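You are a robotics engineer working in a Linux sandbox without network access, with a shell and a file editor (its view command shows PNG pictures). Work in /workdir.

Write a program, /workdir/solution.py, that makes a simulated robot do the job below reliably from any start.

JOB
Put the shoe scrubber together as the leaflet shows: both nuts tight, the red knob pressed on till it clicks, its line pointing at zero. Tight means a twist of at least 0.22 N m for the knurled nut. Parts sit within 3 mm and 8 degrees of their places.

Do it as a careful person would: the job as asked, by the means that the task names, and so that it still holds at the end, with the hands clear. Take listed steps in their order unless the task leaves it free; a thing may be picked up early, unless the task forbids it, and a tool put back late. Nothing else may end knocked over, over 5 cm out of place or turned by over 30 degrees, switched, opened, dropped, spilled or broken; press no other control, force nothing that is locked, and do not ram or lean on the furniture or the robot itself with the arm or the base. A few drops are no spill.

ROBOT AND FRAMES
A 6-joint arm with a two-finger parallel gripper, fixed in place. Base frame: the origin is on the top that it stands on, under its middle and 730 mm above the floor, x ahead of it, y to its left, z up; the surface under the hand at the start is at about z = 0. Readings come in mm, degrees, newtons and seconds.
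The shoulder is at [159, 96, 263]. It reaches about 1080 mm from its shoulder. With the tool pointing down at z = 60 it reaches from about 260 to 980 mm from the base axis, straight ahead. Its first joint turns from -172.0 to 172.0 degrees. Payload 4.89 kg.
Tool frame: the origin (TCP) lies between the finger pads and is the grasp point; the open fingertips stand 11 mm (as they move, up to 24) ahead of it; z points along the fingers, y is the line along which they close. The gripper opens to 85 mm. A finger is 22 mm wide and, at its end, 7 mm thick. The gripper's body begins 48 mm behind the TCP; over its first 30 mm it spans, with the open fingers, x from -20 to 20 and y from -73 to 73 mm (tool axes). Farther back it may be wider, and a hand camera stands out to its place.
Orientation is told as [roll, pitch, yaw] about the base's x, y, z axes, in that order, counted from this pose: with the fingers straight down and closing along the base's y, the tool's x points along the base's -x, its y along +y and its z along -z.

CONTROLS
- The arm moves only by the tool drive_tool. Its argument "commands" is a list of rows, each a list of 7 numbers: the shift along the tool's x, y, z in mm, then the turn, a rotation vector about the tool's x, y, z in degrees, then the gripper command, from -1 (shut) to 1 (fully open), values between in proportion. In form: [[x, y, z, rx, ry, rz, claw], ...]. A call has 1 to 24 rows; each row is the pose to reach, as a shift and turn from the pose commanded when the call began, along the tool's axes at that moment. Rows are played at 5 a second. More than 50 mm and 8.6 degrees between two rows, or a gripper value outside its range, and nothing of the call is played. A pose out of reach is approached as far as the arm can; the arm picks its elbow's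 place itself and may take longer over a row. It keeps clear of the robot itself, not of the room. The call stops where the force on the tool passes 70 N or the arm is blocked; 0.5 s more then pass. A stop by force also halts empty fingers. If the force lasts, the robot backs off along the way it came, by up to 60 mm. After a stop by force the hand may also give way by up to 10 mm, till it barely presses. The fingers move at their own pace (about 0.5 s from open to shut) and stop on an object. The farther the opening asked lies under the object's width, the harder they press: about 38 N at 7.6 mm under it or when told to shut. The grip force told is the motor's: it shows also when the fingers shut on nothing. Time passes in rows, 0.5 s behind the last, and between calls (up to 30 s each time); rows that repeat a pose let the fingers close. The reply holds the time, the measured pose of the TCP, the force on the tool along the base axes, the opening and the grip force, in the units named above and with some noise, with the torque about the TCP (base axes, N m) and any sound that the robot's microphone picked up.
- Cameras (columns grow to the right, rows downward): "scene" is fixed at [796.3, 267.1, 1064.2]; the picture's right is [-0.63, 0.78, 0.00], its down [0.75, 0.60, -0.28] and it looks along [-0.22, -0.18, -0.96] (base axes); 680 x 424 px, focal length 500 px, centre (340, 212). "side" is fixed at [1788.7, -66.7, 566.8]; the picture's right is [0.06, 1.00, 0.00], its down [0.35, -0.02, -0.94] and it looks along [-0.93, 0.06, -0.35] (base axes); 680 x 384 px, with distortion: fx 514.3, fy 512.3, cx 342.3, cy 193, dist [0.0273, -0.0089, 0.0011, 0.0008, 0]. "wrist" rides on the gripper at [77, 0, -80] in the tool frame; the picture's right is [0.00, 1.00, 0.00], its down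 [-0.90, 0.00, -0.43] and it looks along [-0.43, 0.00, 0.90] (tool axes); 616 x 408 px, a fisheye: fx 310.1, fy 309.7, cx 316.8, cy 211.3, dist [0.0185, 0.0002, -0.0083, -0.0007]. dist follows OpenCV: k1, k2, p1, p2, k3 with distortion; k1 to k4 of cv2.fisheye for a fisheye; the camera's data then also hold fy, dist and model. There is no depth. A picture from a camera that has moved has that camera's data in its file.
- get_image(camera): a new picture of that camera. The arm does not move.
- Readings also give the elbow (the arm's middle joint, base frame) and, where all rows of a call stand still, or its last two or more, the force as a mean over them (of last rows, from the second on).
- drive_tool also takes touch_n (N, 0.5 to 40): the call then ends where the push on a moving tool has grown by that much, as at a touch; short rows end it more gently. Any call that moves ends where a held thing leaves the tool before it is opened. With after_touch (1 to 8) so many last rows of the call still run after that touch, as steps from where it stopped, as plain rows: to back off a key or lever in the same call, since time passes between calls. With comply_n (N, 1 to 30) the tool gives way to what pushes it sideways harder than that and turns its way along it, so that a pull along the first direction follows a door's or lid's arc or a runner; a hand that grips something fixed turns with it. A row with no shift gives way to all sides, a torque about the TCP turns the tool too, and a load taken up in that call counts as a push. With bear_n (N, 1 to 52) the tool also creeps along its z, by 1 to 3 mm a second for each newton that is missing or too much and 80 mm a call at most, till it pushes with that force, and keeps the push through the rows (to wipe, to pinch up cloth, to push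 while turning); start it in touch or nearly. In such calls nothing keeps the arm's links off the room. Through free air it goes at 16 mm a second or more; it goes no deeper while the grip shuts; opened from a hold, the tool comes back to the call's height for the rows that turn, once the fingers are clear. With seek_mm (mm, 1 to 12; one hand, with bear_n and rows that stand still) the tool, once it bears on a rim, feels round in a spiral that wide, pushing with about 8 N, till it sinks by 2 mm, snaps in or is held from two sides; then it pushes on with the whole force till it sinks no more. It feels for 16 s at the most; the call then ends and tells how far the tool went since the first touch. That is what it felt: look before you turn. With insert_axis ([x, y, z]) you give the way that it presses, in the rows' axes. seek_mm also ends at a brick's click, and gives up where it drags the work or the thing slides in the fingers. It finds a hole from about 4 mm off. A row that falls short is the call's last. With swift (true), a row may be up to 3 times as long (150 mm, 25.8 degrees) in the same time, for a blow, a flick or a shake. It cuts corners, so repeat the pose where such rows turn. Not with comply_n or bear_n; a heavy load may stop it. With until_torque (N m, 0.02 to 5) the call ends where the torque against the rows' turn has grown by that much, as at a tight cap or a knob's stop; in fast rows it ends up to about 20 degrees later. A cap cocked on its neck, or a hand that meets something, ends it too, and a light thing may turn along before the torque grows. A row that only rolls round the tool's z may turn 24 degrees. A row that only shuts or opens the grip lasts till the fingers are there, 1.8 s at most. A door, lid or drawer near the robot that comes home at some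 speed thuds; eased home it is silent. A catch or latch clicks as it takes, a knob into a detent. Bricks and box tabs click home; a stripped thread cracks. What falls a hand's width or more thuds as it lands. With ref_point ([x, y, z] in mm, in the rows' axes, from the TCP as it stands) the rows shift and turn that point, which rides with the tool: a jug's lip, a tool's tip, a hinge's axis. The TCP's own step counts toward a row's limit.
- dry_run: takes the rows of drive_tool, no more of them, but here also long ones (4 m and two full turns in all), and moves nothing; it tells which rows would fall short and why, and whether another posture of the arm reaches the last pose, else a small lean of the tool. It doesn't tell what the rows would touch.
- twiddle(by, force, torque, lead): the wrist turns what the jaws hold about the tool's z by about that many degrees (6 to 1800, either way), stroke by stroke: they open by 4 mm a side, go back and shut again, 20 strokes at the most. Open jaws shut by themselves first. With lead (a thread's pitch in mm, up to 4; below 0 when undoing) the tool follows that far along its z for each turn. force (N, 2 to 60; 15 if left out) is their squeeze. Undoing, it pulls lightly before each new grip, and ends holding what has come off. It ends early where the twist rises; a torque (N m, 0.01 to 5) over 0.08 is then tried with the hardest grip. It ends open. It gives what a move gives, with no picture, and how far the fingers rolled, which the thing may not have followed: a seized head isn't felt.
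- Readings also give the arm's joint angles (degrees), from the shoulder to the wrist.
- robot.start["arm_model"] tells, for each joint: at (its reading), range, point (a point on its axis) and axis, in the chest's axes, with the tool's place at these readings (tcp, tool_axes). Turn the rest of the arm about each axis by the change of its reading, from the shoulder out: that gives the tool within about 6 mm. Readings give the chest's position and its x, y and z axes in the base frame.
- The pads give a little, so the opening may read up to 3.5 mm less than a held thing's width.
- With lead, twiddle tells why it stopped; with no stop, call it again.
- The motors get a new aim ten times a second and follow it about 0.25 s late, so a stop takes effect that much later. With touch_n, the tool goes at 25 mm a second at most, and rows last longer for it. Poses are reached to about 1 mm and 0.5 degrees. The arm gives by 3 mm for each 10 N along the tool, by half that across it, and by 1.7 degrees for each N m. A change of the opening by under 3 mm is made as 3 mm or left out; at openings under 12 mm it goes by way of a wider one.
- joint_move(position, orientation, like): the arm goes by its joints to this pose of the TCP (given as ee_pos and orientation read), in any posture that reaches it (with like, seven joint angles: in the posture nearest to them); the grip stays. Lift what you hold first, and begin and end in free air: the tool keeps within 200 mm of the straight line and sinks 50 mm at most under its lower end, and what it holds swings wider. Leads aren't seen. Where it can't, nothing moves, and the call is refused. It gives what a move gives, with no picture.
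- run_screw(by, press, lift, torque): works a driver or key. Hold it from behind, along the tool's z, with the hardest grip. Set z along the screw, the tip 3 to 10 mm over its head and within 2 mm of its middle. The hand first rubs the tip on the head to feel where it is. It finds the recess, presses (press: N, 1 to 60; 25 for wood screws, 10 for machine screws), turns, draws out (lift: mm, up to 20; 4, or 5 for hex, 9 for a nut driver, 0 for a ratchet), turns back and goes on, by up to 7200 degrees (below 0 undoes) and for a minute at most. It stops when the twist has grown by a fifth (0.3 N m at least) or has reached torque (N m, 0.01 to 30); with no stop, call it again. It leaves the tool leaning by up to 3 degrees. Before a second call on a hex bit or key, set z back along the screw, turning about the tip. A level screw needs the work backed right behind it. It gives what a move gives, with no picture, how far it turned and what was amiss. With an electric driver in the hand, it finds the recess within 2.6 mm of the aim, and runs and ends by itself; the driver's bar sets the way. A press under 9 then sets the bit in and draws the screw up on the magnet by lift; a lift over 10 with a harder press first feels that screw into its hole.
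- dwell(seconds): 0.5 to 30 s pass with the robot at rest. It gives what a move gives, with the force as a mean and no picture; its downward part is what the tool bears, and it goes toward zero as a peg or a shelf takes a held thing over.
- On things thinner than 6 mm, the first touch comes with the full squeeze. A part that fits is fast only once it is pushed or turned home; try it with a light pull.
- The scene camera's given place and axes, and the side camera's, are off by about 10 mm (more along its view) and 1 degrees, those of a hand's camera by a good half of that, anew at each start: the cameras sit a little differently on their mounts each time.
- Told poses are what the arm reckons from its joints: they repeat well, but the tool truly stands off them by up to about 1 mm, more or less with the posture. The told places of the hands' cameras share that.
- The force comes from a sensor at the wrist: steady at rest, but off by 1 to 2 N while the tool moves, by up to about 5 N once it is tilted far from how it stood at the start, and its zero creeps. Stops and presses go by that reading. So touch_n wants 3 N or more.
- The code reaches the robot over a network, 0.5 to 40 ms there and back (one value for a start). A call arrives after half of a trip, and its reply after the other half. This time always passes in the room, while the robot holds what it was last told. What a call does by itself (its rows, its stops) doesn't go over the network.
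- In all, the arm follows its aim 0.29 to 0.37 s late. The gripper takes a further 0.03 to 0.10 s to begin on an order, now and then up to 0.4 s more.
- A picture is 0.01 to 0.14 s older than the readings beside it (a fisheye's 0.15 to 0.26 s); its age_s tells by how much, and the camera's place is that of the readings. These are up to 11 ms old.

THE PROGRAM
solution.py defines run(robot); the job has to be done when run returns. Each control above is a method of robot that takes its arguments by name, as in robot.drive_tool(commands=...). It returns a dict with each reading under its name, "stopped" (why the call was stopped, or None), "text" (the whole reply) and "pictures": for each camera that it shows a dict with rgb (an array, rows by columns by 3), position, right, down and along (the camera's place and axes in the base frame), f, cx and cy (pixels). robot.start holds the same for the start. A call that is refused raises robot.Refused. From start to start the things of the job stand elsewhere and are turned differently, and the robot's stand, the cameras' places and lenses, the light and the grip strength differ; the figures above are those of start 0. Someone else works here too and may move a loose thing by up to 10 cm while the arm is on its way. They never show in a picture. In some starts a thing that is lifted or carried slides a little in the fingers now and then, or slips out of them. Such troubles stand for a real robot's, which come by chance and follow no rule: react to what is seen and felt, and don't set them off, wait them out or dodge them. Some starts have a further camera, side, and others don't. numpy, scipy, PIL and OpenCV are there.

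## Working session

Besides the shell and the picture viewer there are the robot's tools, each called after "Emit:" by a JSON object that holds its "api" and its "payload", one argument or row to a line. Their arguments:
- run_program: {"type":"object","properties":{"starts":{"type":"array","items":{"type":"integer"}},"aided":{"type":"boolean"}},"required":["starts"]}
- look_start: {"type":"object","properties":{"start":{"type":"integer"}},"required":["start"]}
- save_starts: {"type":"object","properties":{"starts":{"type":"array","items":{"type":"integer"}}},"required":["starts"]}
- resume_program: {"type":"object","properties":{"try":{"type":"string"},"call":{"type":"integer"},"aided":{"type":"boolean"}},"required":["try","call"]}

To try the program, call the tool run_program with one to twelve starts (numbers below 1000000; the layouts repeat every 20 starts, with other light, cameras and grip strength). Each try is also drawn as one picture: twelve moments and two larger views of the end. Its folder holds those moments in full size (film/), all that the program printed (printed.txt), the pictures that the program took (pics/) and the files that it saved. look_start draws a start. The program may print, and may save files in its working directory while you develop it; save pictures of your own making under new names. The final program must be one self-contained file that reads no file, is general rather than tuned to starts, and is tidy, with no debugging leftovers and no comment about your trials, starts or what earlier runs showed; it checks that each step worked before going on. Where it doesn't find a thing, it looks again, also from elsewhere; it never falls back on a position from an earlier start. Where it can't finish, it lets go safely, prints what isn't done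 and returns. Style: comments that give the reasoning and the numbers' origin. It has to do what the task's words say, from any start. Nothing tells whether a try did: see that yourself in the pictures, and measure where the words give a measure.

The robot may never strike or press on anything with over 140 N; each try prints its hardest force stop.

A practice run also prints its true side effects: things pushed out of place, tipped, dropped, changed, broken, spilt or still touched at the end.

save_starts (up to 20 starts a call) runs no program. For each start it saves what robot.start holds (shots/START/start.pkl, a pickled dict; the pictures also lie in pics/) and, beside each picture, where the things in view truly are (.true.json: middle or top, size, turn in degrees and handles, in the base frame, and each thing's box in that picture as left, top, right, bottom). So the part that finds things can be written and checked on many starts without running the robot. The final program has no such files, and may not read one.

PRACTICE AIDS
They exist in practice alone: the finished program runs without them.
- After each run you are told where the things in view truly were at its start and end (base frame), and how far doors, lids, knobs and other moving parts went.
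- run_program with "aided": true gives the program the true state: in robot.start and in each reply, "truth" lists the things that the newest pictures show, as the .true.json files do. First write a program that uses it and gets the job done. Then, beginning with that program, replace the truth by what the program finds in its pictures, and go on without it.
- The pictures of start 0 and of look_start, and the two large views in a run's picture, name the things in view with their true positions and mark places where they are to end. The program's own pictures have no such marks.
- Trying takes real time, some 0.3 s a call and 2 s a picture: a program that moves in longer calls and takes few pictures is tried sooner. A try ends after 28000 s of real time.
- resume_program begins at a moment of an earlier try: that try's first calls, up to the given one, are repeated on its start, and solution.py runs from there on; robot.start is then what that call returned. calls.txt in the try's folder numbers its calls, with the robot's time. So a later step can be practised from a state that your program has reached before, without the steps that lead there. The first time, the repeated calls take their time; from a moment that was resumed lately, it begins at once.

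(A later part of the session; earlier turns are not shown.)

```bash
cd /workdir && cat src/h_job.py
```

```text
# ------------------------------------------------------------------ the job

ATTEMPTS = 6
TOUCH = 12.0  # enough for a chamfer to draw a part in by a millimetre or two, far less than moves it in the fingers
# A nut has to take 0.22 N m. The pads slip on it at about 0.45 N m, and the twist is read to about 0.03.
NUT_AIM, NUT_TIGHT = 0.42, 0.3
KNOB_PUSH = 55.0  # push fits take up to 45 N


class Seat:
    """A part's place on the base. All heights are those of the part's top, but for the entry that it passes.

    Under `caught` the part is past whatever could catch it; at `release` it is let go.
    """

    def __init__(self, kind, at, entry, home, caught, release=None, spindle=None):
        self.kind, self.at, self.home, self.caught, self.spindle = kind, at, home, caught, spindle
        self.hover = entry + kind.height + 10
        self.release = release or home
        # What the attempts on this seat have come to so far.
        self.false_finds, self.bad_yaws, self.carries = [], [], 0
        self.visited = False

    def places(self, z):
        """The ways that the part may stand there, in the base's frame."""
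        return [upright(*self.at, z, yaw) for yaw in range(0, 360, self.kind.period or 15)]


def leaflet():
    """The seats, in the leaflet's order."""
    seats, top = [], DECK_Z
    for kind in (COLLAR, BLUE, YELLOW, WHITE):
        top += kind.height
        # Lower than 106 mm the palm would meet the spindle's tip; from there a part slides home by itself.
        seats += [Seat(kind, at, SPINDLE_TOP, top, SHOULDER_Z + kind.height - 7, max(top, 106), index)
                  for index, at in enumerate(SPINDLES)]
    # A nut rests on its thread's start six turns above its seat.
    start = NUT_TOP + 6 * THREAD_PITCH
    seats += [Seat(NUT, at, SPINDLE_TOP, NUT_TOP, start + 2.5, start, index) for index, at in enumerate(SPINDLES)]
    return seats + [Seat(GUARD, CHANNEL, CHANNEL_TOP, DECK_Z + GUARD.height, DECK_Z + GUARD.height + 5),
                    Seat(KNOB, KNOB_PIN, KNOB_PIN_TOP, KNOB_TOP, KNOB_TOP + 4),
                    Seat(CUP, RING, RING_TOP, PANEL_Z + CUP.height, PANEL_Z + CUP.height + 4)]


def grip_pose(part, yaw, lean):
    kind = part.kind
    depth, shift = kind.depth, np.zeros(3)
    if kind.square_hole:
        # A leaning finger's corner must stay above the flange under the hub.
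        depth -= max(11 * np.sin(np.radians(abs(lean))) - 1.5, 0)
    elif kind is GUARD:
        # 20 mm off its middle, the camera sees the guard's end.
        shift = -20 * heading(yaw - yaw_of(part.frame))
    else:
        depth = np.clip(part.at[2] - TRAY_RIM - 1.5, 6, depth)
    return part.frame @ backed(hand_pose(shift - depth * UP, yaw - yaw_of(part.frame), lean), tip_reach(kind.width))


def awkwardness(tool, points, blocks):
    """Cost of a working pose: for coming within 20 mm of things, for nearing a joint's end, for a twisted wrist."""
    arm = Posture(tool)
    if arm.spare < 0 or not reachable(raised(tool, 35)):
        return np.inf
    return 3 * max(20 - clearance(tool, points, blocks), 0) + 5 * max(9 - arm.spare, 0) + abs(arm.last) / 20


class Job:
    def __init__(self, robot):
        self.arm = Arm(robot)
        self.bench = Bench(self.arm)
        self.to_do = leaflet()
        self.troubles = (Trouble, robot.Refused)
        self.last_grip = None
        self.base_drawn = 0.0

    # ---- taking a part

    def best_place(self, seat, held):
        """(cost, place in the base's frame) of the handiest way to seat a part held like this."""
        points, blocks = hand_points(seat.kind.width + 12), self.bench.blocks(spindle=seat.spindle, deck=False)
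        return min(((awkwardness(self.bench.base @ place @ inverse(held), points, blocks), place)
                    for place in seat.places(seat.release)), key=lambda option: option[0])

    def choose_grip(self, part, seat):
        """Yaw and lean of the grip that is handiest both here and at the seat. Very near or far parts need a lean."""
        kind = part.kind
        points, blocks = hand_points(kind.width + 22), self.bench.blocks(without=part)
        yaws = yaw_of(part.frame) + np.array([0, 180]) if kind is GUARD else np.arange(0, 360, 15)
        options = []
        for lean in (0, 6, -6, 12, -12, 18, -18, 24, -24, 29, -29):
            for yaw in yaws:
                grip = grip_pose(part, yaw, lean)
                cost = 3 * abs(lean) + 60 * sum(abs(wrap(yaw - bad, 180)) < 40 for bad in seat.bad_yaws)
                cost += awkwardness(grip, points, blocks) if reachable(backed(grip, 40)) else np.inf
                if cost < min([option[0] for option in options], default=1000) + 30:
                    options.append((cost + self.best_place(seat, inverse(grip) @ part.frame)[0], yaw, lean))
        for cost, yaw, lean in sorted(options)[:25]:
            grip = grip_pose(part, yaw, lean)
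            if cost < np.inf and self.arm.can_follow([*self.bench.way_to(backed(grip, kind.depth + 22)), grip]):
                log('grip', kind.name, round(cost), yaw, lean)  # DEV
                return yaw, lean
        raise Trouble(f'the {kind.name} is out of reach')

    @staticmethod
    def measure(part, views):
        """Fit the part to close pictures. It stands upright unless it plainly rests on something, like a tray's rim."""
        kind = part.kind
        fit = fit_part(kind, views, upright(*part.at, yaw_of(part.frame)), [3, 3, 3, 0.01, 0.01])
        tilted = fit_edges(views, kind.edges, fit.frame, [3, 3, 3, 8, 8, 0.5], (5, 4, 3, 2, 2))
        if tilt_of(tilted.frame) > 6 and tilted.share > fit.share + 0.06:
            fit = tilted
        # Someone may have moved it since the older pictures, so the newest has to agree by itself.
        newest = fit_edges(views[-1:], kind.edges, fit.frame, [0.3, 0.3, 0.3, 0.01, 0.01, 0.01], (2, 2))
        log('measure', fit.at, round(fit.yaw, 1), round(fit.share, 2), 'tilted', round(tilt_of(tilted.frame), 1), round(tilted.share, 2), 'newest', round(newest.share, 2), TRUTH(kind, fit))  # DEV
        if min(fit.share, newest.share + 0.05) < 0.45:
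            raise Trouble(f'the {kind.name} is not where it was')
        part.frame = fit.frame

    def look_from_aside(self, grip):
        """A picture whose rays cross those from just above the grip at about 20 degrees."""
        bench = self.bench
        room = max(ELBOW_ROOM, Posture(backed(grip, 50)).elbow_back)
        stations = [within_reach(nudged(grip, [x, y, -110, 0, 0, 0]), room) for x, y in ((0, 50), (0, -50), (-50, 0))]
        for tool in stations:
            if clearance(tool, bench.body(), bench.blocks()) > 15 and self.arm.can_follow(bench.way_to(tool)):
                return bench.look_from(tool)
        return bench.look_from(within_reach(backed(grip, 110), room))

    def take(self, seat):
        arm, bench, kind = self.arm, self.bench, seat.kind
        arm.aim_opening(85)
        part = bench.find(kind, seat.false_finds)
        seat.false_finds.append(part.at)  # till the close pictures bear it out
        views = [self.look_from_aside(grip_pose(part, *self.choose_grip(part, seat)))]
        self.measure(part, part.views + views)
        yaw, lean = self.choose_grip(part, seat)
        above = backed(grip_pose(part, yaw, lean), kind.depth + 22)
        arm.aim_opening(kind.width + 22)
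        turning = np.abs(difference(arm.tool, above)[3:]).max() > 20
        views.append(bench.look_from(above, None if turning else arm.at[2]))
        self.measure(part, views)
        seat.false_finds.pop()
        self.last_grip = grip_pose(part, yaw, lean)
        if not arm.move(self.last_grip, step=5, touch_n=10):
            seat.bad_yaws.append(yaw)
            raise Trouble(f'a finger met something beside the {kind.name}')
        arm.settle(self.last_grip)
        arm.grip(kind.width)
        bench.load, seat.carries = Load(part, arm.look()), 0
        bench.loose = [other for other in bench.loose if other is not part]
        arm.travel(self.over_last_grip(), step=12)
        bench.load.follow(arm.look())

    def over_last_grip(self):
        """Leaving along the fingers also draws a disc out from under the robot's stand."""
        upright_only = self.bench.load.kind is GUARD
        return within_reach(raised(self.last_grip, 50) if upright_only else backed(self.last_grip, 50))

    def let_go(self):
        self.arm.release(self.bench.load.kind.width + 14)
        self.bench.load = None

    def put_back(self):
        """Set the load down where it was taken."""
        arm, bench = self.arm, self.bench
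        over = self.over_last_grip()
        bench.go(over)
        arm.move(self.last_grip, raised(self.last_grip, -2), step=4, touch_n=TOUCH)
        bench.loose.append(Part(bench.load.kind, arm.tool @ bench.load.held))
        self.let_go()
        arm.travel(over, step=12)

    # ---- seating a part

    def load_frame(self):
        return self.arm.tool @ self.bench.load.held

    def tool_for(self, place, z):
        """The tool pose that has the load at a place on the base, its top at the height z."""
        return self.bench.base @ at_height(place, z) @ inverse(self.bench.load.held)

    def look_past_load(self):
        """One picture shows both the load and the base, so the camera's own errors largely cancel."""
        view = self.arm.look()
        self.bench.load.follow(view)
        self.bench.follow_base(view, Part(self.bench.load.kind, self.load_frame()))

    def carry(self, seat):
        """Bring the load over its seat, and return the way that it is to stand there."""
        arm, bench, kind = self.arm, self.bench, seat.kind
        seat.carries += 1
        cost, place = self.best_place(seat, bench.load.held)
        if cost == np.inf:
            raise Trouble(f'the seat of the {kind.name} is out of reach')
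        passing = NUT_TOP + 20 + kind.height + (GUARD_SAG if kind is GUARD else 0)
        bench.go(within_reach(self.tool_for(place, passing)))
        self.look_past_load()
        seat.visited = True
        if kind is GUARD and seat.carries > 1:
            self.regrip_guard(seat, place, passing)
        if not arm.move(self.tool_for(place, seat.hover), step=5, hold=3, touch_n=TOUCH):
            raise Trouble(f'the {kind.name} met something above its seat')
        self.look_past_load()
        arm.settle(self.tool_for(place, seat.hover))
        return place

    def regrip_guard(self, seat, place, passing):
        """Stand the guard on the deck beside its channel, which undoes a swing, and grip it at full depth again."""
        arm, bench = self.arm, self.bench
        # 16 mm from the channel's middle it stands clear of both the channel's wall and the brushes.
        beside = pose([0, -16, 0]) @ place
        arm.travel(within_reach(self.tool_for(beside, passing)))
        grip = self.tool_for(beside, seat.home)
        arm.move(raised(grip, 40), raised(grip, -5), step=4, touch_n=TOUCH + 4)
        log('stood guard', arm.at[2] - grip[2, 3], bool(arm.stopped))  # DEV
        self.let_go()
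        arm.move(grip, step=4, hold=2)
        arm.grip(GUARD.width)
        bench.load = Load(Part(GUARD, bench.base @ at_height(beside, seat.home)), arm.look())
        arm.travel(raised(arm.tool, GUARD_SAG), step=12)

    def feed(self, seat, place):
        """Lower the load into its seat. Where it catches, lift it a little and try just beside."""
        arm, kind = self.arm, seat.kind
        # The chamfers take up about 1 mm and 4 degrees, and often centre a part at its first touch.
        tries = [(0, 0, 0), (0, 0, 0)]
        if kind is GUARD:
            tries += [(0, -1.3, 0), (0, 1.3, 0), (2.5, 0, 0), (-2.5, 0, 0)]
        else:
            tries += [(*1.3 * heading(bearing)[:2], 0) for bearing in (0, 180, 90, 270)]
            tries += [(0, 0, 5), (0, 0, -5)] if kind.square_hole else []
            tries += [(*2.2 * heading(bearing)[:2], 0) for bearing in (45, 225, 135, 315)]
        for number, (x, y, turn) in enumerate(tries):
            aim = place @ upright(x, y, 0, turn)
            if number:
                arm.move(self.tool_for(aim, self.load_frame()[2, 3] + 3), hold=2)
            arm.move(self.tool_for(aim, max(seat.caught - 6, seat.release - 2)), step=3, touch_n=TOUCH)
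            log('feed', (round(x, 1), round(y, 1), turn), difference(self.bench.base @ at_height(place, 0), self.load_frame())[[0, 1, 2, 5]], bool(arm.stopped))  # DEV
            if self.load_frame()[2, 3] < seat.caught:
                break
        else:
            raise Trouble(f'the {kind.name} would not go into its seat')
        # Go on from where the seat has drawn the part to.
        aim = inverse(self.bench.base) @ self.load_frame()
        aim = upright(*aim[:3, 3], yaw_of(aim))
        for _ in range(3):
            if self.load_frame()[2, 3] < seat.release + 1.5:
                break
            arm.move(self.tool_for(aim, seat.release - 2), step=4, touch_n=TOUCH)
            log('lower', self.load_frame()[2, 3], bool(arm.stopped))  # DEV

    def bring(self, seat):
        """Put a part into its seat, and return the height of its top."""
        # A part that would not go in twice probably sits in the fingers other than it seems.
        if self.bench.load and seat.carries >= 2 and seat.kind is not GUARD:
            self.put_back()
        if not self.bench.load:
            self.take(seat)
        self.arm.heard = ''
        self.feed(seat, self.carry(seat))
        top = self.load_frame()[2, 3]
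        self.let_go()
        return top

    # ---- checking and fastening a part

    def look_at_seat(self, seat):
        """The part's fit if it is seen home in its seat, from one of up to three sides; else None."""
        arm, bench, kind = self.arm, self.bench, seat.kind

        def edges(eye):
            found = kind.edges(eye)
            if not kind.square_hole:
                return found
            spindle = hidden_by_drum(found[:, :3], eye, (0, 0), 9.5, 0, SPINDLE_TOP - seat.home)
            return found[~spindle & (np.hypot(found[:, 0], found[:, 1]) > 12)]

        def station(turn):
            low = hand_pose(apply(bench.base, [*seat.at, seat.home + 70]), yaw_of(bench.base) + turn)
            heights = [raised(low, rise) for rise in range(0, 120, 10)]
            return next((tool for tool in heights if clearance(tool, bench.body(), bench.blocks()) > 25), heights[-1])

        # Seen from along the base, the other spindle is in the way and the guard's height does not show.
        stations = [within_reach(station(turn)) for turn in (90, 270, 45, 135, 225, 315)]
        stations.sort(key=lambda tool: abs(Posture(tool).last - Posture(arm.tool).last))
        for tool in [tool for tool in stations if reachable(tool)][:3]:
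            view = bench.look_from(tool)
            bench.follow_base(view, Part(kind, bench.base @ upright(*seat.at, seat.home)))
            home = bench.base @ upright(*seat.at, seat.home)
            fit = fit_edges([view], edges, home, [0.7, 0.7, 3, 0.1, 0.1, 5 if kind is KNOB else 0.1])
            log('seated', kind.name, difference(home, fit.frame)[[0, 1, 2, 5]], round(fit.share, 2), fit.count, TRUTH(kind, fit))  # DEV
            if fit.share > 0.5 and abs(fit.at[2] - home[2, 3]) < 2.5:
                return fit
        return None

    def touch_top(self, seat, force):
        """Lower the fingertips onto the part, and return the height of its top; 0 if none is there."""
        arm, bench, kind = self.arm, self.bench, seat.kind
        # The fingers straddle a spindle, stand on the cup's rim, and else are shut.
        opening = 20 if kind.square_hole else 34 if kind is CUP else 0
        points, blocks = hand_points(opening), bench.blocks(spindle=seat.spindle, deck=False)
        # With its fingertips at 95 mm the palm is just clear of the spindle's tip.
        lowest = apply(bench.base, [*seat.at, max(seat.home - 5, 95 if kind.square_hole else 0)])
        options = [backed(hand_pose(lowest, yaw, lean), tip_reach(opening))
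                   for yaw in range(0, 360, 15) for lean in ((0,) if opening else (0, -12, -24))]
        tips = min(options, key=lambda tool: awkwardness(tool, points, blocks) + 3 * (180 - tilt_of(tool)))
        bench.go(within_reach(at_height(tips, TRAVEL_Z)))
        arm.set_opening(opening)
        arm.travel(raised(tips, seat.hover - lowest[2]))
        if arm.move(tips, step=3, touch_n=force):
            return 0.0
        log('felt', apply(arm.tool, [0, 0, tip_reach(opening)])[2], seat.home)  # DEV
        return apply(arm.tool, [0, 0, tip_reach(opening)])[2]

    def feel_top(self, seat):
        """The height of the part's top, after a push that sends it home if it only sticks."""
        top = self.touch_top(seat, TOUCH)
        self.arm.travel(within_reach(at_height(self.arm.tool, TRAVEL_Z)), step=15)
        return top

    def screw_down(self, seat, top):
        """Spin the nut down from a height with a light grip, then tighten it against the wrist's torque reading."""
        arm = self.arm

        def grip_at(z, last):
            nut = Part(NUT, self.bench.base @ upright(*seat.at, z))
            return grip_pose(nut, facing_yaw(nut.at) - last, 0)

        def room_from(last):
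            swept = np.linspace(*np.sort([Posture(arm.tool).last, last, last + 90])[[0, 2]], 12)
            return min(4, *[Posture(grip_at(seat.home, angle)).spare for angle in swept])

        # A stroke turns the last joint on by 90 degrees. Near the column the camera must stay off to one side.
        last = max((-45, 65, -155), key=room_from)

        def centre(z):
            # The hand creeps off the nut's axis from stroke to stroke.
            arm.travel(grip_at(z, last), step=5, hold=2)
            arm.settle(grip_at(z, last))

        arm.set_opening(NUT.width + 14)
        for turn in range(10):
            centre(max(top - THREAD_PITCH * turn, seat.home))
            if arm.twiddle(360, 0.2, THREAD_PITCH):
                break
        else:
            raise Trouble('the nut does not run down its thread')
        for _ in range(8):
            centre(seat.home)
            zero = arm.twist
            arm.grip(NUT.width)
            # The call counts the torque's growth only, and the grip itself may already twist the nut.
            rows = [nudged(arm.tool, [0, 0, 0, 0, 0, angle]) for angle in range(1, 25)]
            arm.play(rows, until_torque=max(NUT_AIM - (arm.twist - zero), 0.1))
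            twist = NUT_AIM if arm.stopped else arm.twist - zero
            log('tighten', turn, twist, round(arm.twist - zero, 2), arm.stopped and arm.stopped[:50])  # DEV
            arm.release(NUT.width + 14)
            if twist > NUT_TIGHT:
                return
        raise Trouble('the nut would not come tight')

    def press_home(self, seat):
        """Press the knob on with the shut fingertips: it would slide between the pads before it clicks."""
        arm = self.arm
        if not self.touch_top(seat, 5):
            raise Trouble('the knob is not on its pin')
        # The arm gives 3 mm for 10 N, so each 2 mm add about 7 N.
        pushed = 0
        while 'snap' not in arm.heard and arm.force[2] < KNOB_PUSH and pushed < 26:
            arm.play([raised(arm.tool, -2)] * 3)
            pushed += 2
            log('press', pushed, arm.at, arm.force, arm.heard)  # DEV
        arm.play([raised(arm.tool, pushed + 10)] * 2)
        if 'snap' not in arm.heard:
            raise Trouble('the knob did not click')

    def attempt(self, seat):
        arm, bench, kind = self.arm, self.bench, seat.kind
        # After a mishap at the seat the part may be there already. The fingers cannot reach down to a collar.
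        top = 0.0
        if seat.visited and not bench.load:
            top = self.feel_top(seat) or (seat.home if kind is COLLAR and self.look_at_seat(seat) else 0.0)
        if top < seat.home - 3:
            top = self.bring(seat)
        if kind is NUT:
            self.screw_down(seat, top)
        elif kind is KNOB and 'snap' not in arm.heard:
            self.press_home(seat)
        if not self.look_at_seat(seat) and abs(self.feel_top(seat) - seat.home) > 3:
            raise Trouble(f'the {kind.name} is not home in its seat')

    # ---- the whole

    def make_room(self):
        """Draw the base a little outward if it stands too near for the hand to work upright over its spindles."""
        arm, bench = self.arm, self.bench

        def spindles():
            return sorted(apply(bench.base, [[*at, 0] for at in SPINDLES]), key=lambda point: apart(point, AXIS))

        while True:
            near, far = spindles()
            outward = heading(bearing_of(near))
            # A thing counts as in its place within 50 mm, so the shifts stay under that in all.
            length = min(NEAREST_WRIST + 14 - apart(near, AXIS), 45 - self.base_drawn)
            if length < 4:
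                return
            # The fingers close along the pull, so that the spindle cannot slide out between them.
            grip = min((hand_pose(far + 130 * UP, yaw_of(bench.base) + turn) for turn in range(0, 360, 90)),
                       key=lambda tool: length * abs(tool[:3, 0] @ outward) + abs(Posture(tool).last) / 100)
            arm.aim_opening(45)
            bench.follow_base(bench.look_from(at_height(grip, 200)))
            if not arm.move(grip, step=5, touch_n=10):
                raise Trouble('a finger met the spindle')
            arm.grip(2 * SPINDLE_HALF)
            self.base_drawn += length
            # Held so high up, the base would dig its front edge in; with most of its weight borne it slides freely.
            there = pose(arm.at + length * outward, arm.tool[:3, :3])
            arm.move(raised(arm.tool, 5), raised(there, 5), there, step=3, hold=3, touch_n=40)
            arm.release(45)
            bench.base = pose(bench.base[:3, 3] + length * outward, bench.base[:3, :3])
            arm.travel(at_height(arm.tool, 200))
            arm.aim_opening(85)
            bench.refind_base()

    def prepare(self):
        # Nothing is known of the table yet, so the hand first rises above all that may stand on it.
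        self.arm.travel(within_reach(at_height(self.arm.tool, max(SURVEY_Z, self.arm.at[2]))))
        self.bench.find_base()
        self.bench.calibrate_camera()
        self.make_room()

    def back_off(self):
        """Get the hand free after a mishap, keeping hold of a load only."""
        arm, bench = self.arm, self.bench
        if bench.load and arm.gripped is None:
            # It has slipped out, and is looked for under the hand first.
            bench.loose.append(Part(bench.load.kind, upright(*arm.at[:2], bench.load.kind.height)))
            bench.load = None
        if not bench.load and arm.claw == -1:
            arm.release(arm.opening + 16)
        if bench.beside_base(arm.at) < 20:
            arm.travel(*bench.climb(arm.tool, max(TRAVEL_Z, NUT_TOP + 20 + bench.hang(arm.tool))), step=15)
        elif arm.at[2] < 150:
            arm.travel(within_reach(backed(arm.tool, 50)), step=15)

    def persist(self, step, *arguments):
        for attempt in range(ATTEMPTS):
            try:
                if attempt:
                    self.back_off()
                    # Whatever went wrong at the base may have come of its shifting, or have shifted it.
                    if step != self.prepare and self.bench.beside_base(self.arm.at) < 20:
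                        self.bench.refind_base()
                return step(*arguments)
            except self.troubles as trouble:
                print(f'Attempt {attempt + 1}: {trouble}.')
                log('TROUBLE', trouble)  # DEV
        raise Unfinished(f'{ATTEMPTS} attempts failed')

    def assemble(self):
        self.persist(self.prepare)
        while self.to_do:
            seat = self.to_do[0]
            self.persist(self.attempt, seat)
            if seat.kind.square_hole:
                self.bench.stacks[seat.spindle] = seat.home
            self.bench.guard_in |= seat.kind is GUARD
            self.to_do.pop(0)

    def stand_clear(self):
        """Set down whatever is still held, and leave the hand open high above the table."""
        try:
            self.back_off()
            if self.bench.load:
                self.put_back()
            self.arm.aim_opening(85)
            self.bench.look_down_on(self.bench.base[:3, 3])
        except self.troubles as trouble:
            print(f'The hand could not be drawn clear: {trouble}.')


def run(robot):
    robot = Spy(robot)  # DEV
    job = Job(robot)
    try:
        job.assemble()
        print('The shoe scrubber is put together.')
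    except Unfinished as reason:
        print(f'Stopped, as {reason}. Not fitted: {", ".join(seat.kind.name for seat in job.to_do)}.')
    job.stand_clear()
```

```bash
cd /workdir && cat src/b_view.py src/c_fit.py
```

```text
# ------------------------------------------------------------------ pictures

class View:
    """A picture with its camera. The hand camera's also knows the tool's pose."""

    def __init__(self, picture, tool=None, opening=85.0, mount=np.zeros(6)):
        self.rgb = np.asarray(picture['rgb'], np.uint8)
        self.smooth = cv2.GaussianBlur(self.rgb.astype(np.float32), (0, 0), 0.7)
        self.focal = np.array([picture['f'], picture.get('fy', picture['f'])], float)
        self.centre = np.array([picture['cx'], picture['cy']], float)
        self.fisheye = picture.get('model') == 'fisheye'
        self.dist = np.asarray(picture.get('dist', np.zeros(4)), float)
        u, _, v = np.linalg.svd(np.stack([picture[k] for k in ('right', 'down', 'along')], 1))
        self.told = pose(picture['position'], u @ v)
        self.tool, self.opening = tool, opening
        self.remount(mount)

    def remount(self, mount):
        self.frame = nudged(self.told, mount)
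        self.eye = self.frame[:3, 3]

    def bend(self, angle):
        """Factor by which the fisheye stretches a ray's angle off the axis."""
        a2, k = angle * angle, self.dist
        return 1 + a2 * (k[0] + a2 * (k[1] + a2 * (k[2] + a2 * k[3])))

    def project(self, points):
        q = (np.asarray(points, float) - self.eye) @ self.frame[:3, :3]
        if self.fisheye:
            radius = np.hypot(q[..., 0], q[..., 1]) + 1e-9
            angle = np.minimum(np.arctan2(radius, q[..., 2]), 1.4)
            scale = angle * self.bend(angle) / radius
        else:
            scale = 1 / np.maximum(q[..., 2], 1e-3)
        return q[..., :2] * scale[..., None] * self.focal + self.centre

    def own_rays(self, pixels):
        m = (np.asarray(pixels, float) - self.centre) / self.focal
        radius = np.hypot(m[..., 0], m[..., 1]) + 1e-9
        angle = radius if self.fisheye else np.arctan(radius)
        if self.fisheye:
            for _ in range(6):
                angle = radius / self.bend(angle)
        return np.concatenate([m * (np.sin(angle) / radius)[..., None], np.cos(angle)[..., None]], -1)

    def at_height(self, point, z):
        """Where the line of sight through a point meets the height z."""
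        ray = np.asarray(point, float) - self.eye
        return self.eye + ray * ((z - self.eye[2]) / ray[..., 2])[..., None]

    def sees(self, points):
        """Which points lie in the picture and are not behind the fingers."""
        points = np.asarray(points, float)
        uv = self.project(points)
        rows, columns = self.rgb.shape[:2]
        seen = (uv[..., 0] > 3) & (uv[..., 0] < columns - 4) & (uv[..., 1] > 3) & (uv[..., 1] < rows - 4)
        if self.fisheye:
            # The lens's image circle ends 1.06 rad off its axis.
            seen &= np.linalg.norm((uv - self.centre) / self.focal, axis=-1) < 1.03
        if self.tool is not None:
            to_tool = inverse(self.tool)
            eye, ends = apply(to_tool, self.eye), apply(to_tool, points)
            for low, high in finger_boxes(self.opening):
                seen &= ~crosses_box(eye, ends, low, high)
        return seen

    def sample(self, uv):
        uv = np.asarray(uv, np.float32)
        return cv2.remap(self.smooth, uv[..., 0], uv[..., 1], cv2.INTER_CUBIC, borderMode=cv2.BORDER_REPLICATE)

    def flatten(self, frame, half_x, half_y, cell):
        """The x-y plane of a frame as a map (rows along y), its seen cells and their points."""
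        x, y = np.meshgrid(np.arange(-half_x, half_x + cell / 2, cell), np.arange(-half_y, half_y + cell / 2, cell))
        points = apply(frame, np.stack([x, y, 0 * x], -1))
        return self.sample(self.project(points)), self.sees(points), points


def tip_reach(opening):
    """How far the fingertips stand ahead of the TCP: they swing on 57 mm links, from 11 to 24 mm."""
    return np.sqrt(56.8 ** 2 - (opening / 2 - 5.4) ** 2) - 32.3


def finger_boxes(opening):
    """Boxes, in the tool's axes, around the pads, the knuckles and the palm."""
    tip, inner = tip_reach(opening), opening / 2
    boxes = [([-22, -75, -90], [22, 75, -46])]
    for side in (-1, 1):
        for x, y0, y1, z0, z1 in ((12, inner - 0.5, inner + 13, tip - 40, tip + 1.5),
                                  (21, inner - 9, inner + 36, -50, tip - 37)):
            boxes.append(([-x, min(side * y0, side * y1), z0], [x, max(side * y0, side * y1), z1]))
    return boxes


def crosses_box(eye, ends, low, high):
    """Whether the lines from eye to ends pass through an axis-parallel box."""
    way = ends - eye
    way = np.where(np.abs(way) < 1e-9, 1e-9, way)
    a, b = (np.asarray(low) - eye) / way, (np.asarray(high) - eye) / way
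    enter, leave = np.minimum(a, b).max(-1), np.maximum(a, b).min(-1)
    return (enter < leave) & (enter < 1) & (leave > 0)


def calibrate(views):
    """The hand camera's true seat (a step in its own axes) and the number of matches that agree with it.

    The arm's motion between pictures is known, so the two rays to any spot seen
    twice must meet; the seat is the one that makes them meet best.
    """
    sift = cv2.SIFT_create(1500, contrastThreshold=0.015, enable_precise_upscale=True)
    spots = []
    for view in views:
        view.remount(np.zeros(6))
        keys, looks = sift.detectAndCompute(cv2.cvtColor(view.smooth, cv2.COLOR_RGB2GRAY).astype(np.uint8), None)
        rays = view.own_rays(np.array([k.pt for k in keys]))
        clear = view.sees(apply(view.frame, rays * 300))
        spots.append((rays[clear], looks[clear]))
    first, second, rays_a, rays_b = [], [], [], []
    for i, one in enumerate(views):
        for j, other in enumerate(views[:i]):
            pairs = [(m.queryIdx, m.trainIdx) for m, n in cv2.BFMatcher().knnMatch(spots[i][1], spots[j][1], k=2)
                     if m.distance < 0.75 * n.distance]
            if not pairs:
                continue
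            a, b = spots[i][0][np.array(pairs)[:, 0]], spots[j][0][np.array(pairs)[:, 1]]
            p, q = closest_points(one.eye, a @ one.frame[:3, :3].T, other.eye, b @ other.frame[:3, :3].T)
            # True matches lie on the table's things, and miss by no more than the seat's error explains.
            ceiling = min(one.eye[2], other.eye[2]) - 60
            sound = (np.linalg.norm(p - q, axis=1) < 30) & (p[:, 2] > -60) & (p[:, 2] < ceiling)
            first += [i] * sound.sum()
            second += [j] * sound.sum()
            rays_a.append(a[sound])
            rays_b.append(b[sound])
    if len(first) < 60:
        return np.zeros(6), 0
    rays_a, rays_b = np.vstack(rays_a), np.vstack(rays_b)

    def misses(seat):
        frames = np.array([nudged(view.told, seat) for view in views])
        a = np.einsum('nij,nj->ni', frames[first, :3, :3], rays_a)
        b = np.einsum('nij,nj->ni', frames[second, :3, :3], rays_b)
        between = frames[second, :3, 3] - frames[first, :3, 3]
        across_a, across_b = np.cross(between, a), np.cross(between, b)
        return views[0].focal[0] * (across_a * b).sum(1) / np.sqrt((across_a ** 2 + across_b ** 2).sum(1))

    # The seat is off by about 5 mm and 0.6 degrees; that weak pull settles what the views leave open.
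    pull = 0.3 / np.array([5, 5, 5, 0.6, 0.6, 0.6])
    seat = np.zeros(6)
    for pixels in (4, 1, 0.5):
        seat = least_squares(lambda s: np.r_[misses(s), s * pull], seat, loss='cauchy', f_scale=pixels).x
    return seat, int((np.abs(misses(seat)) < 0.8).sum())


def closest_points(start_a, rays_a, start_b, rays_b):
    between = start_b - start_a
    cos = (rays_a * rays_b).sum(-1)
    along_a, along_b = rays_a @ between, rays_b @ between
    sin2 = 1 - cos * cos + 1e-9
    return (start_a + rays_a * ((along_a - cos * along_b) / sin2)[..., None],
            start_b + rays_b * ((cos * along_a - along_b) / sin2)[..., None])


# ------------------------------------------------------------------ fitting edges
# An edge model is a table with one row a sample: point (3), direction along the
# edge (3), direction out of the surface (3) and what is expected across it.

# Inside is darker, brighter, redder, bluer or just different; a bright line; a dark dot.
DARK, BRIGHT, REDDER, BLUER, ANY, LINE, DOT = range(7)


def edge_rows(points, along, out, kind):
    points = np.atleast_2d(np.asarray(points, float))
    return np.hstack([points, np.broadcast_to(along, points.shape), np.broadcast_to(out, points.shape),
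                      np.full((len(points), 1), kind)])


def circle(radius, z, kind, count=36, at=(0, 0), hole=False):
    angle = (np.arange(count) + 0.5) * 2 * np.pi / count
    out = np.stack([np.cos(angle), np.sin(angle), 0 * angle], 1)
    return edge_rows(out * radius + [at[0], at[1], z], np.cross(UP, out), -out if hole else out, kind)


def line(start, end, out, kind, count):
    start, end = np.array(start, float), np.array(end, float)
    share = (np.arange(count)[:, None] + 0.5) / count
    return edge_rows(start + (end - start) * share, (end - start) / np.linalg.norm(end - start), out, kind)


def rectangle(x0, x1, y0, y1, z, kind, counts, inset=0.0, hole=False):
    s = -1 if hole else 1
    return np.vstack([line([x0 + inset, y0, z], [x1 - inset, y0, z], [0, -s, 0], kind, counts[0]),
                      line([x0 + inset, y1, z], [x1 - inset, y1, z], [0, s, 0], kind, counts[0]),
                      line([x0, y0 + inset, z], [x0, y1 - inset, z], [-s, 0, 0], kind, counts[1]),
                      line([x1, y0 + inset, z], [x1, y1 - inset, z], [s, 0, 0], kind, counts[1])])


def facing(edges, eye):
    """Whether the wall under each sample is turned toward the eye."""
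    return ((eye - edges[:, :3]) * edges[:, 6:9]).sum(1) > 0


def outline(edges, foot, eye):
    """Outline of a wall whose top edge is given: its foot where the wall is seen, else its top."""
    edges = edges.copy()
    edges[facing(edges, eye), 2] = foot
    return edges


def hidden_by_drum(points, eye, at, radius, z0, z1):
    """Whether an upright cylinder stands between the eye and the points."""
    way = points - eye
    drop = np.minimum(way[:, 2], -1e-6)
    enter, leave = np.clip((z1 - eye[2]) / drop, 0, 1), np.clip((z0 - eye[2]) / drop, 0, 1)
    level = way[:, :2]
    share = np.clip(level @ (np.asarray(at) - eye[:2]) / ((level ** 2).sum(1) + 1e-9), enter, leave)
    return (leave > enter) & (np.linalg.norm(eye[:2] + level * share[:, None] - at, axis=1) < radius)


def edge_profiles(view, frame, edges, reach):
    """Strength of each sample's edge at half-pixel steps across it."""
    points = apply(frame, edges[:, :3])
    uv = view.project(points)
    along = view.project(points + 0.5 * edges[:, 3:6] @ frame[:3, :3].T) - uv
    along /= np.linalg.norm(along, axis=1, keepdims=True) + 1e-9
    across = np.stack([-along[:, 1], along[:, 0]], 1)
    out = view.project(points + 0.5 * edges[:, 6:9] @ frame[:3, :3].T) - uv
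    across *= np.where((across * out).sum(1) < 0, -1, 1)[:, None]
    steps = np.arange(-2 * int(reach) - 5, 2 * int(reach) + 6) / 2
    row = uv[:, None] + across[:, None] * steps[:, None]
    colour = sum(view.sample(row + side * along[:, None]) for side in (-1, 0, 1)) / 3
    # The logarithm makes an edge on a black part count like one on a white part.
    level = np.log(np.maximum(colour, 0) + 25)
    gain = 1 / (colour.mean((1, 2), keepdims=True) + 25)
    slope = (colour[:, 5:-3] - colour[:, 3:-5]) * gain
    grey = slope.mean(2)
    ridge = (level[:, 4:-4] - (level[:, :-8] + level[:, 8:]) / 2).mean(2)
    red = slope[..., 1:].mean(2) - slope[..., 0]
    blue = slope[..., 0] - slope[..., 2]
    kind = edges[:, 9, None]
    strength = np.select([kind == DARK, kind == BRIGHT, kind == REDDER, kind == BLUER, kind == LINE, kind == DOT],
                         [grey, -grey, red, blue, ridge, -ridge], np.sqrt((slope ** 2).mean(2)))
    return uv, across, steps[4:-4], strength


def find_edges(view, frame, edges, reach):
    """For each sample: the pixel of the edge near it, the direction across, and its strength."""
    uv, across, steps, strength = edge_profiles(view, frame, edges, reach)
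    middle = strength[:, 1:-1]
    peaks = (middle >= strength[:, :-2]) & (middle > strength[:, 2:])
    merit = np.where(peaks, middle, 0) * np.exp(-0.7 * (steps[1:-1] / reach) ** 2)
    best = merit.argmax(1)
    n = np.arange(len(uv))
    before, top, after = strength[n, best], strength[n, best + 1], strength[n, best + 2]
    shift = np.clip(0.5 * (before - after) / np.minimum(before - 2 * top + after, -1e-9), -0.5, 0.5)
    offset = steps[best + 1] + shift / 2
    return uv + across * offset[:, None], across, np.where(merit[n, best] > 0, top, 0)


class Fit:
    """A fitted pose, the share of the model's edges found on it and how many were in sight."""

    def __init__(self, frame, share, count):
        self.frame, self.share, self.count = frame, share, count
        self.at, self.yaw = frame[:3, 3], yaw_of(frame)


def fit_edges(views, model, frame, leeway, reaches=(4, 3, 2, 2), anchor=None):
    """Move a model's frame till its edges lie on those of the pictures.

    model(eye) gives the edges seen from a point of its frame. leeway tells how
    far each of the six ways may plausibly differ from the anchor.
    """
    anchor = frame if anchor is None else anchor
    stiffness = 1 / np.maximum(np.asarray(leeway, float), 1e-3)
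    share, count = 0.0, 0
    for reach in reaches:
        found = []
        for view in views:
            edges = model(apply(inverse(frame), view.eye))
            edges = edges[view.sees(apply(frame, edges[:, :3]))]
            if len(edges):
                found.append((view, edges[:, :3], *find_edges(view, frame, edges, reach)))
        if not found:
            return Fit(frame, 0.0, 0)
        strength = np.concatenate([f[4] for f in found])

        def misses(trial):
            return np.concatenate([((view.project(apply(trial, points)) - uv) * across).sum(1)
                                   for view, points, uv, across, _ in found])

        for _ in range(3):
            miss = misses(frame)
            slopes = np.stack([misses(nudged(frame, 0.01 * way)) - miss for way in np.eye(6)], 1) / 0.01
            # Neighbouring samples err alike, so each counts as good to a pixel only.
            weight = np.clip(strength / 0.06, 0, 1) ** 2 / (1 + (miss / (0.3 * reach)) ** 2) ** 2
            normal = slopes.T @ (slopes * weight[:, None]) + np.diag(stiffness ** 2)
            pull = slopes.T @ (miss * weight) + stiffness ** 2 * difference(anchor, frame)
            frame = nudged(frame, -np.linalg.solve(normal, pull))
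        # Grain makes peaks of about 0.015; a true edge stands out from that.
        share, count = float(np.mean((np.abs(misses(frame)) < 0.9) & (strength > 0.025))), len(strength)
    return Fit(frame, share, count)


def edges_as_seen(view, model, frame):
    """A fitted model's edges, moved onto those of the picture. From this close, no model is exact to a pixel."""
    edges = model(apply(inverse(frame), view.eye))
    edges = edges[view.sees(apply(frame, edges[:, :3]))]
    uv, across, strength = find_edges(view, frame, edges, 2)
    here = view.project(apply(frame, edges[:, :3]))
    millimetre_out = view.project(apply(frame, edges[:, :3] + edges[:, 6:9])) - here
    edges[:, :3] += edges[:, 6:9] * (((uv - here) * across).sum(1) / (millimetre_out * across).sum(1))[:, None]
    return edges[strength > 0.04]


def square_turn(views, frame):
    """By how much a square hole is turned from a frame's axes: the commonest direction of its edges.

    Both edges of its chamfer run alike, so it does not matter which of them catches the light.
    """
    angles, weights = [], []
    for view in views:
        rgb, seen, points = view.flatten(frame, 12, 12, 0.25)
        level = cv2.GaussianBlur(np.log(np.maximum(rgb, 0) + 25), (0, 0), 2.5)
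        along_y, along_x = np.gradient(level, axis=(0, 1))
        near_hole = seen & (np.linalg.norm(points - frame[:3, 3], axis=-1) < 10.5)
        doubled = ((along_x + 1j * along_y) ** 2).sum(-1)[near_hole]
        angles.append(np.degrees(np.angle(doubled)) / 2)
        weights.append(np.abs(doubled))
    turns = np.arange(-45, 45, 0.25)
    votes, _ = np.histogram(wrap(np.concatenate(angles), 90), np.r_[turns, 45] - 0.125, weights=np.concatenate(weights))
    return turns[(np.exp(-0.5 * (wrap(turns[:, None] - turns, 90) / 5) ** 2) @ votes).argmax()]
```

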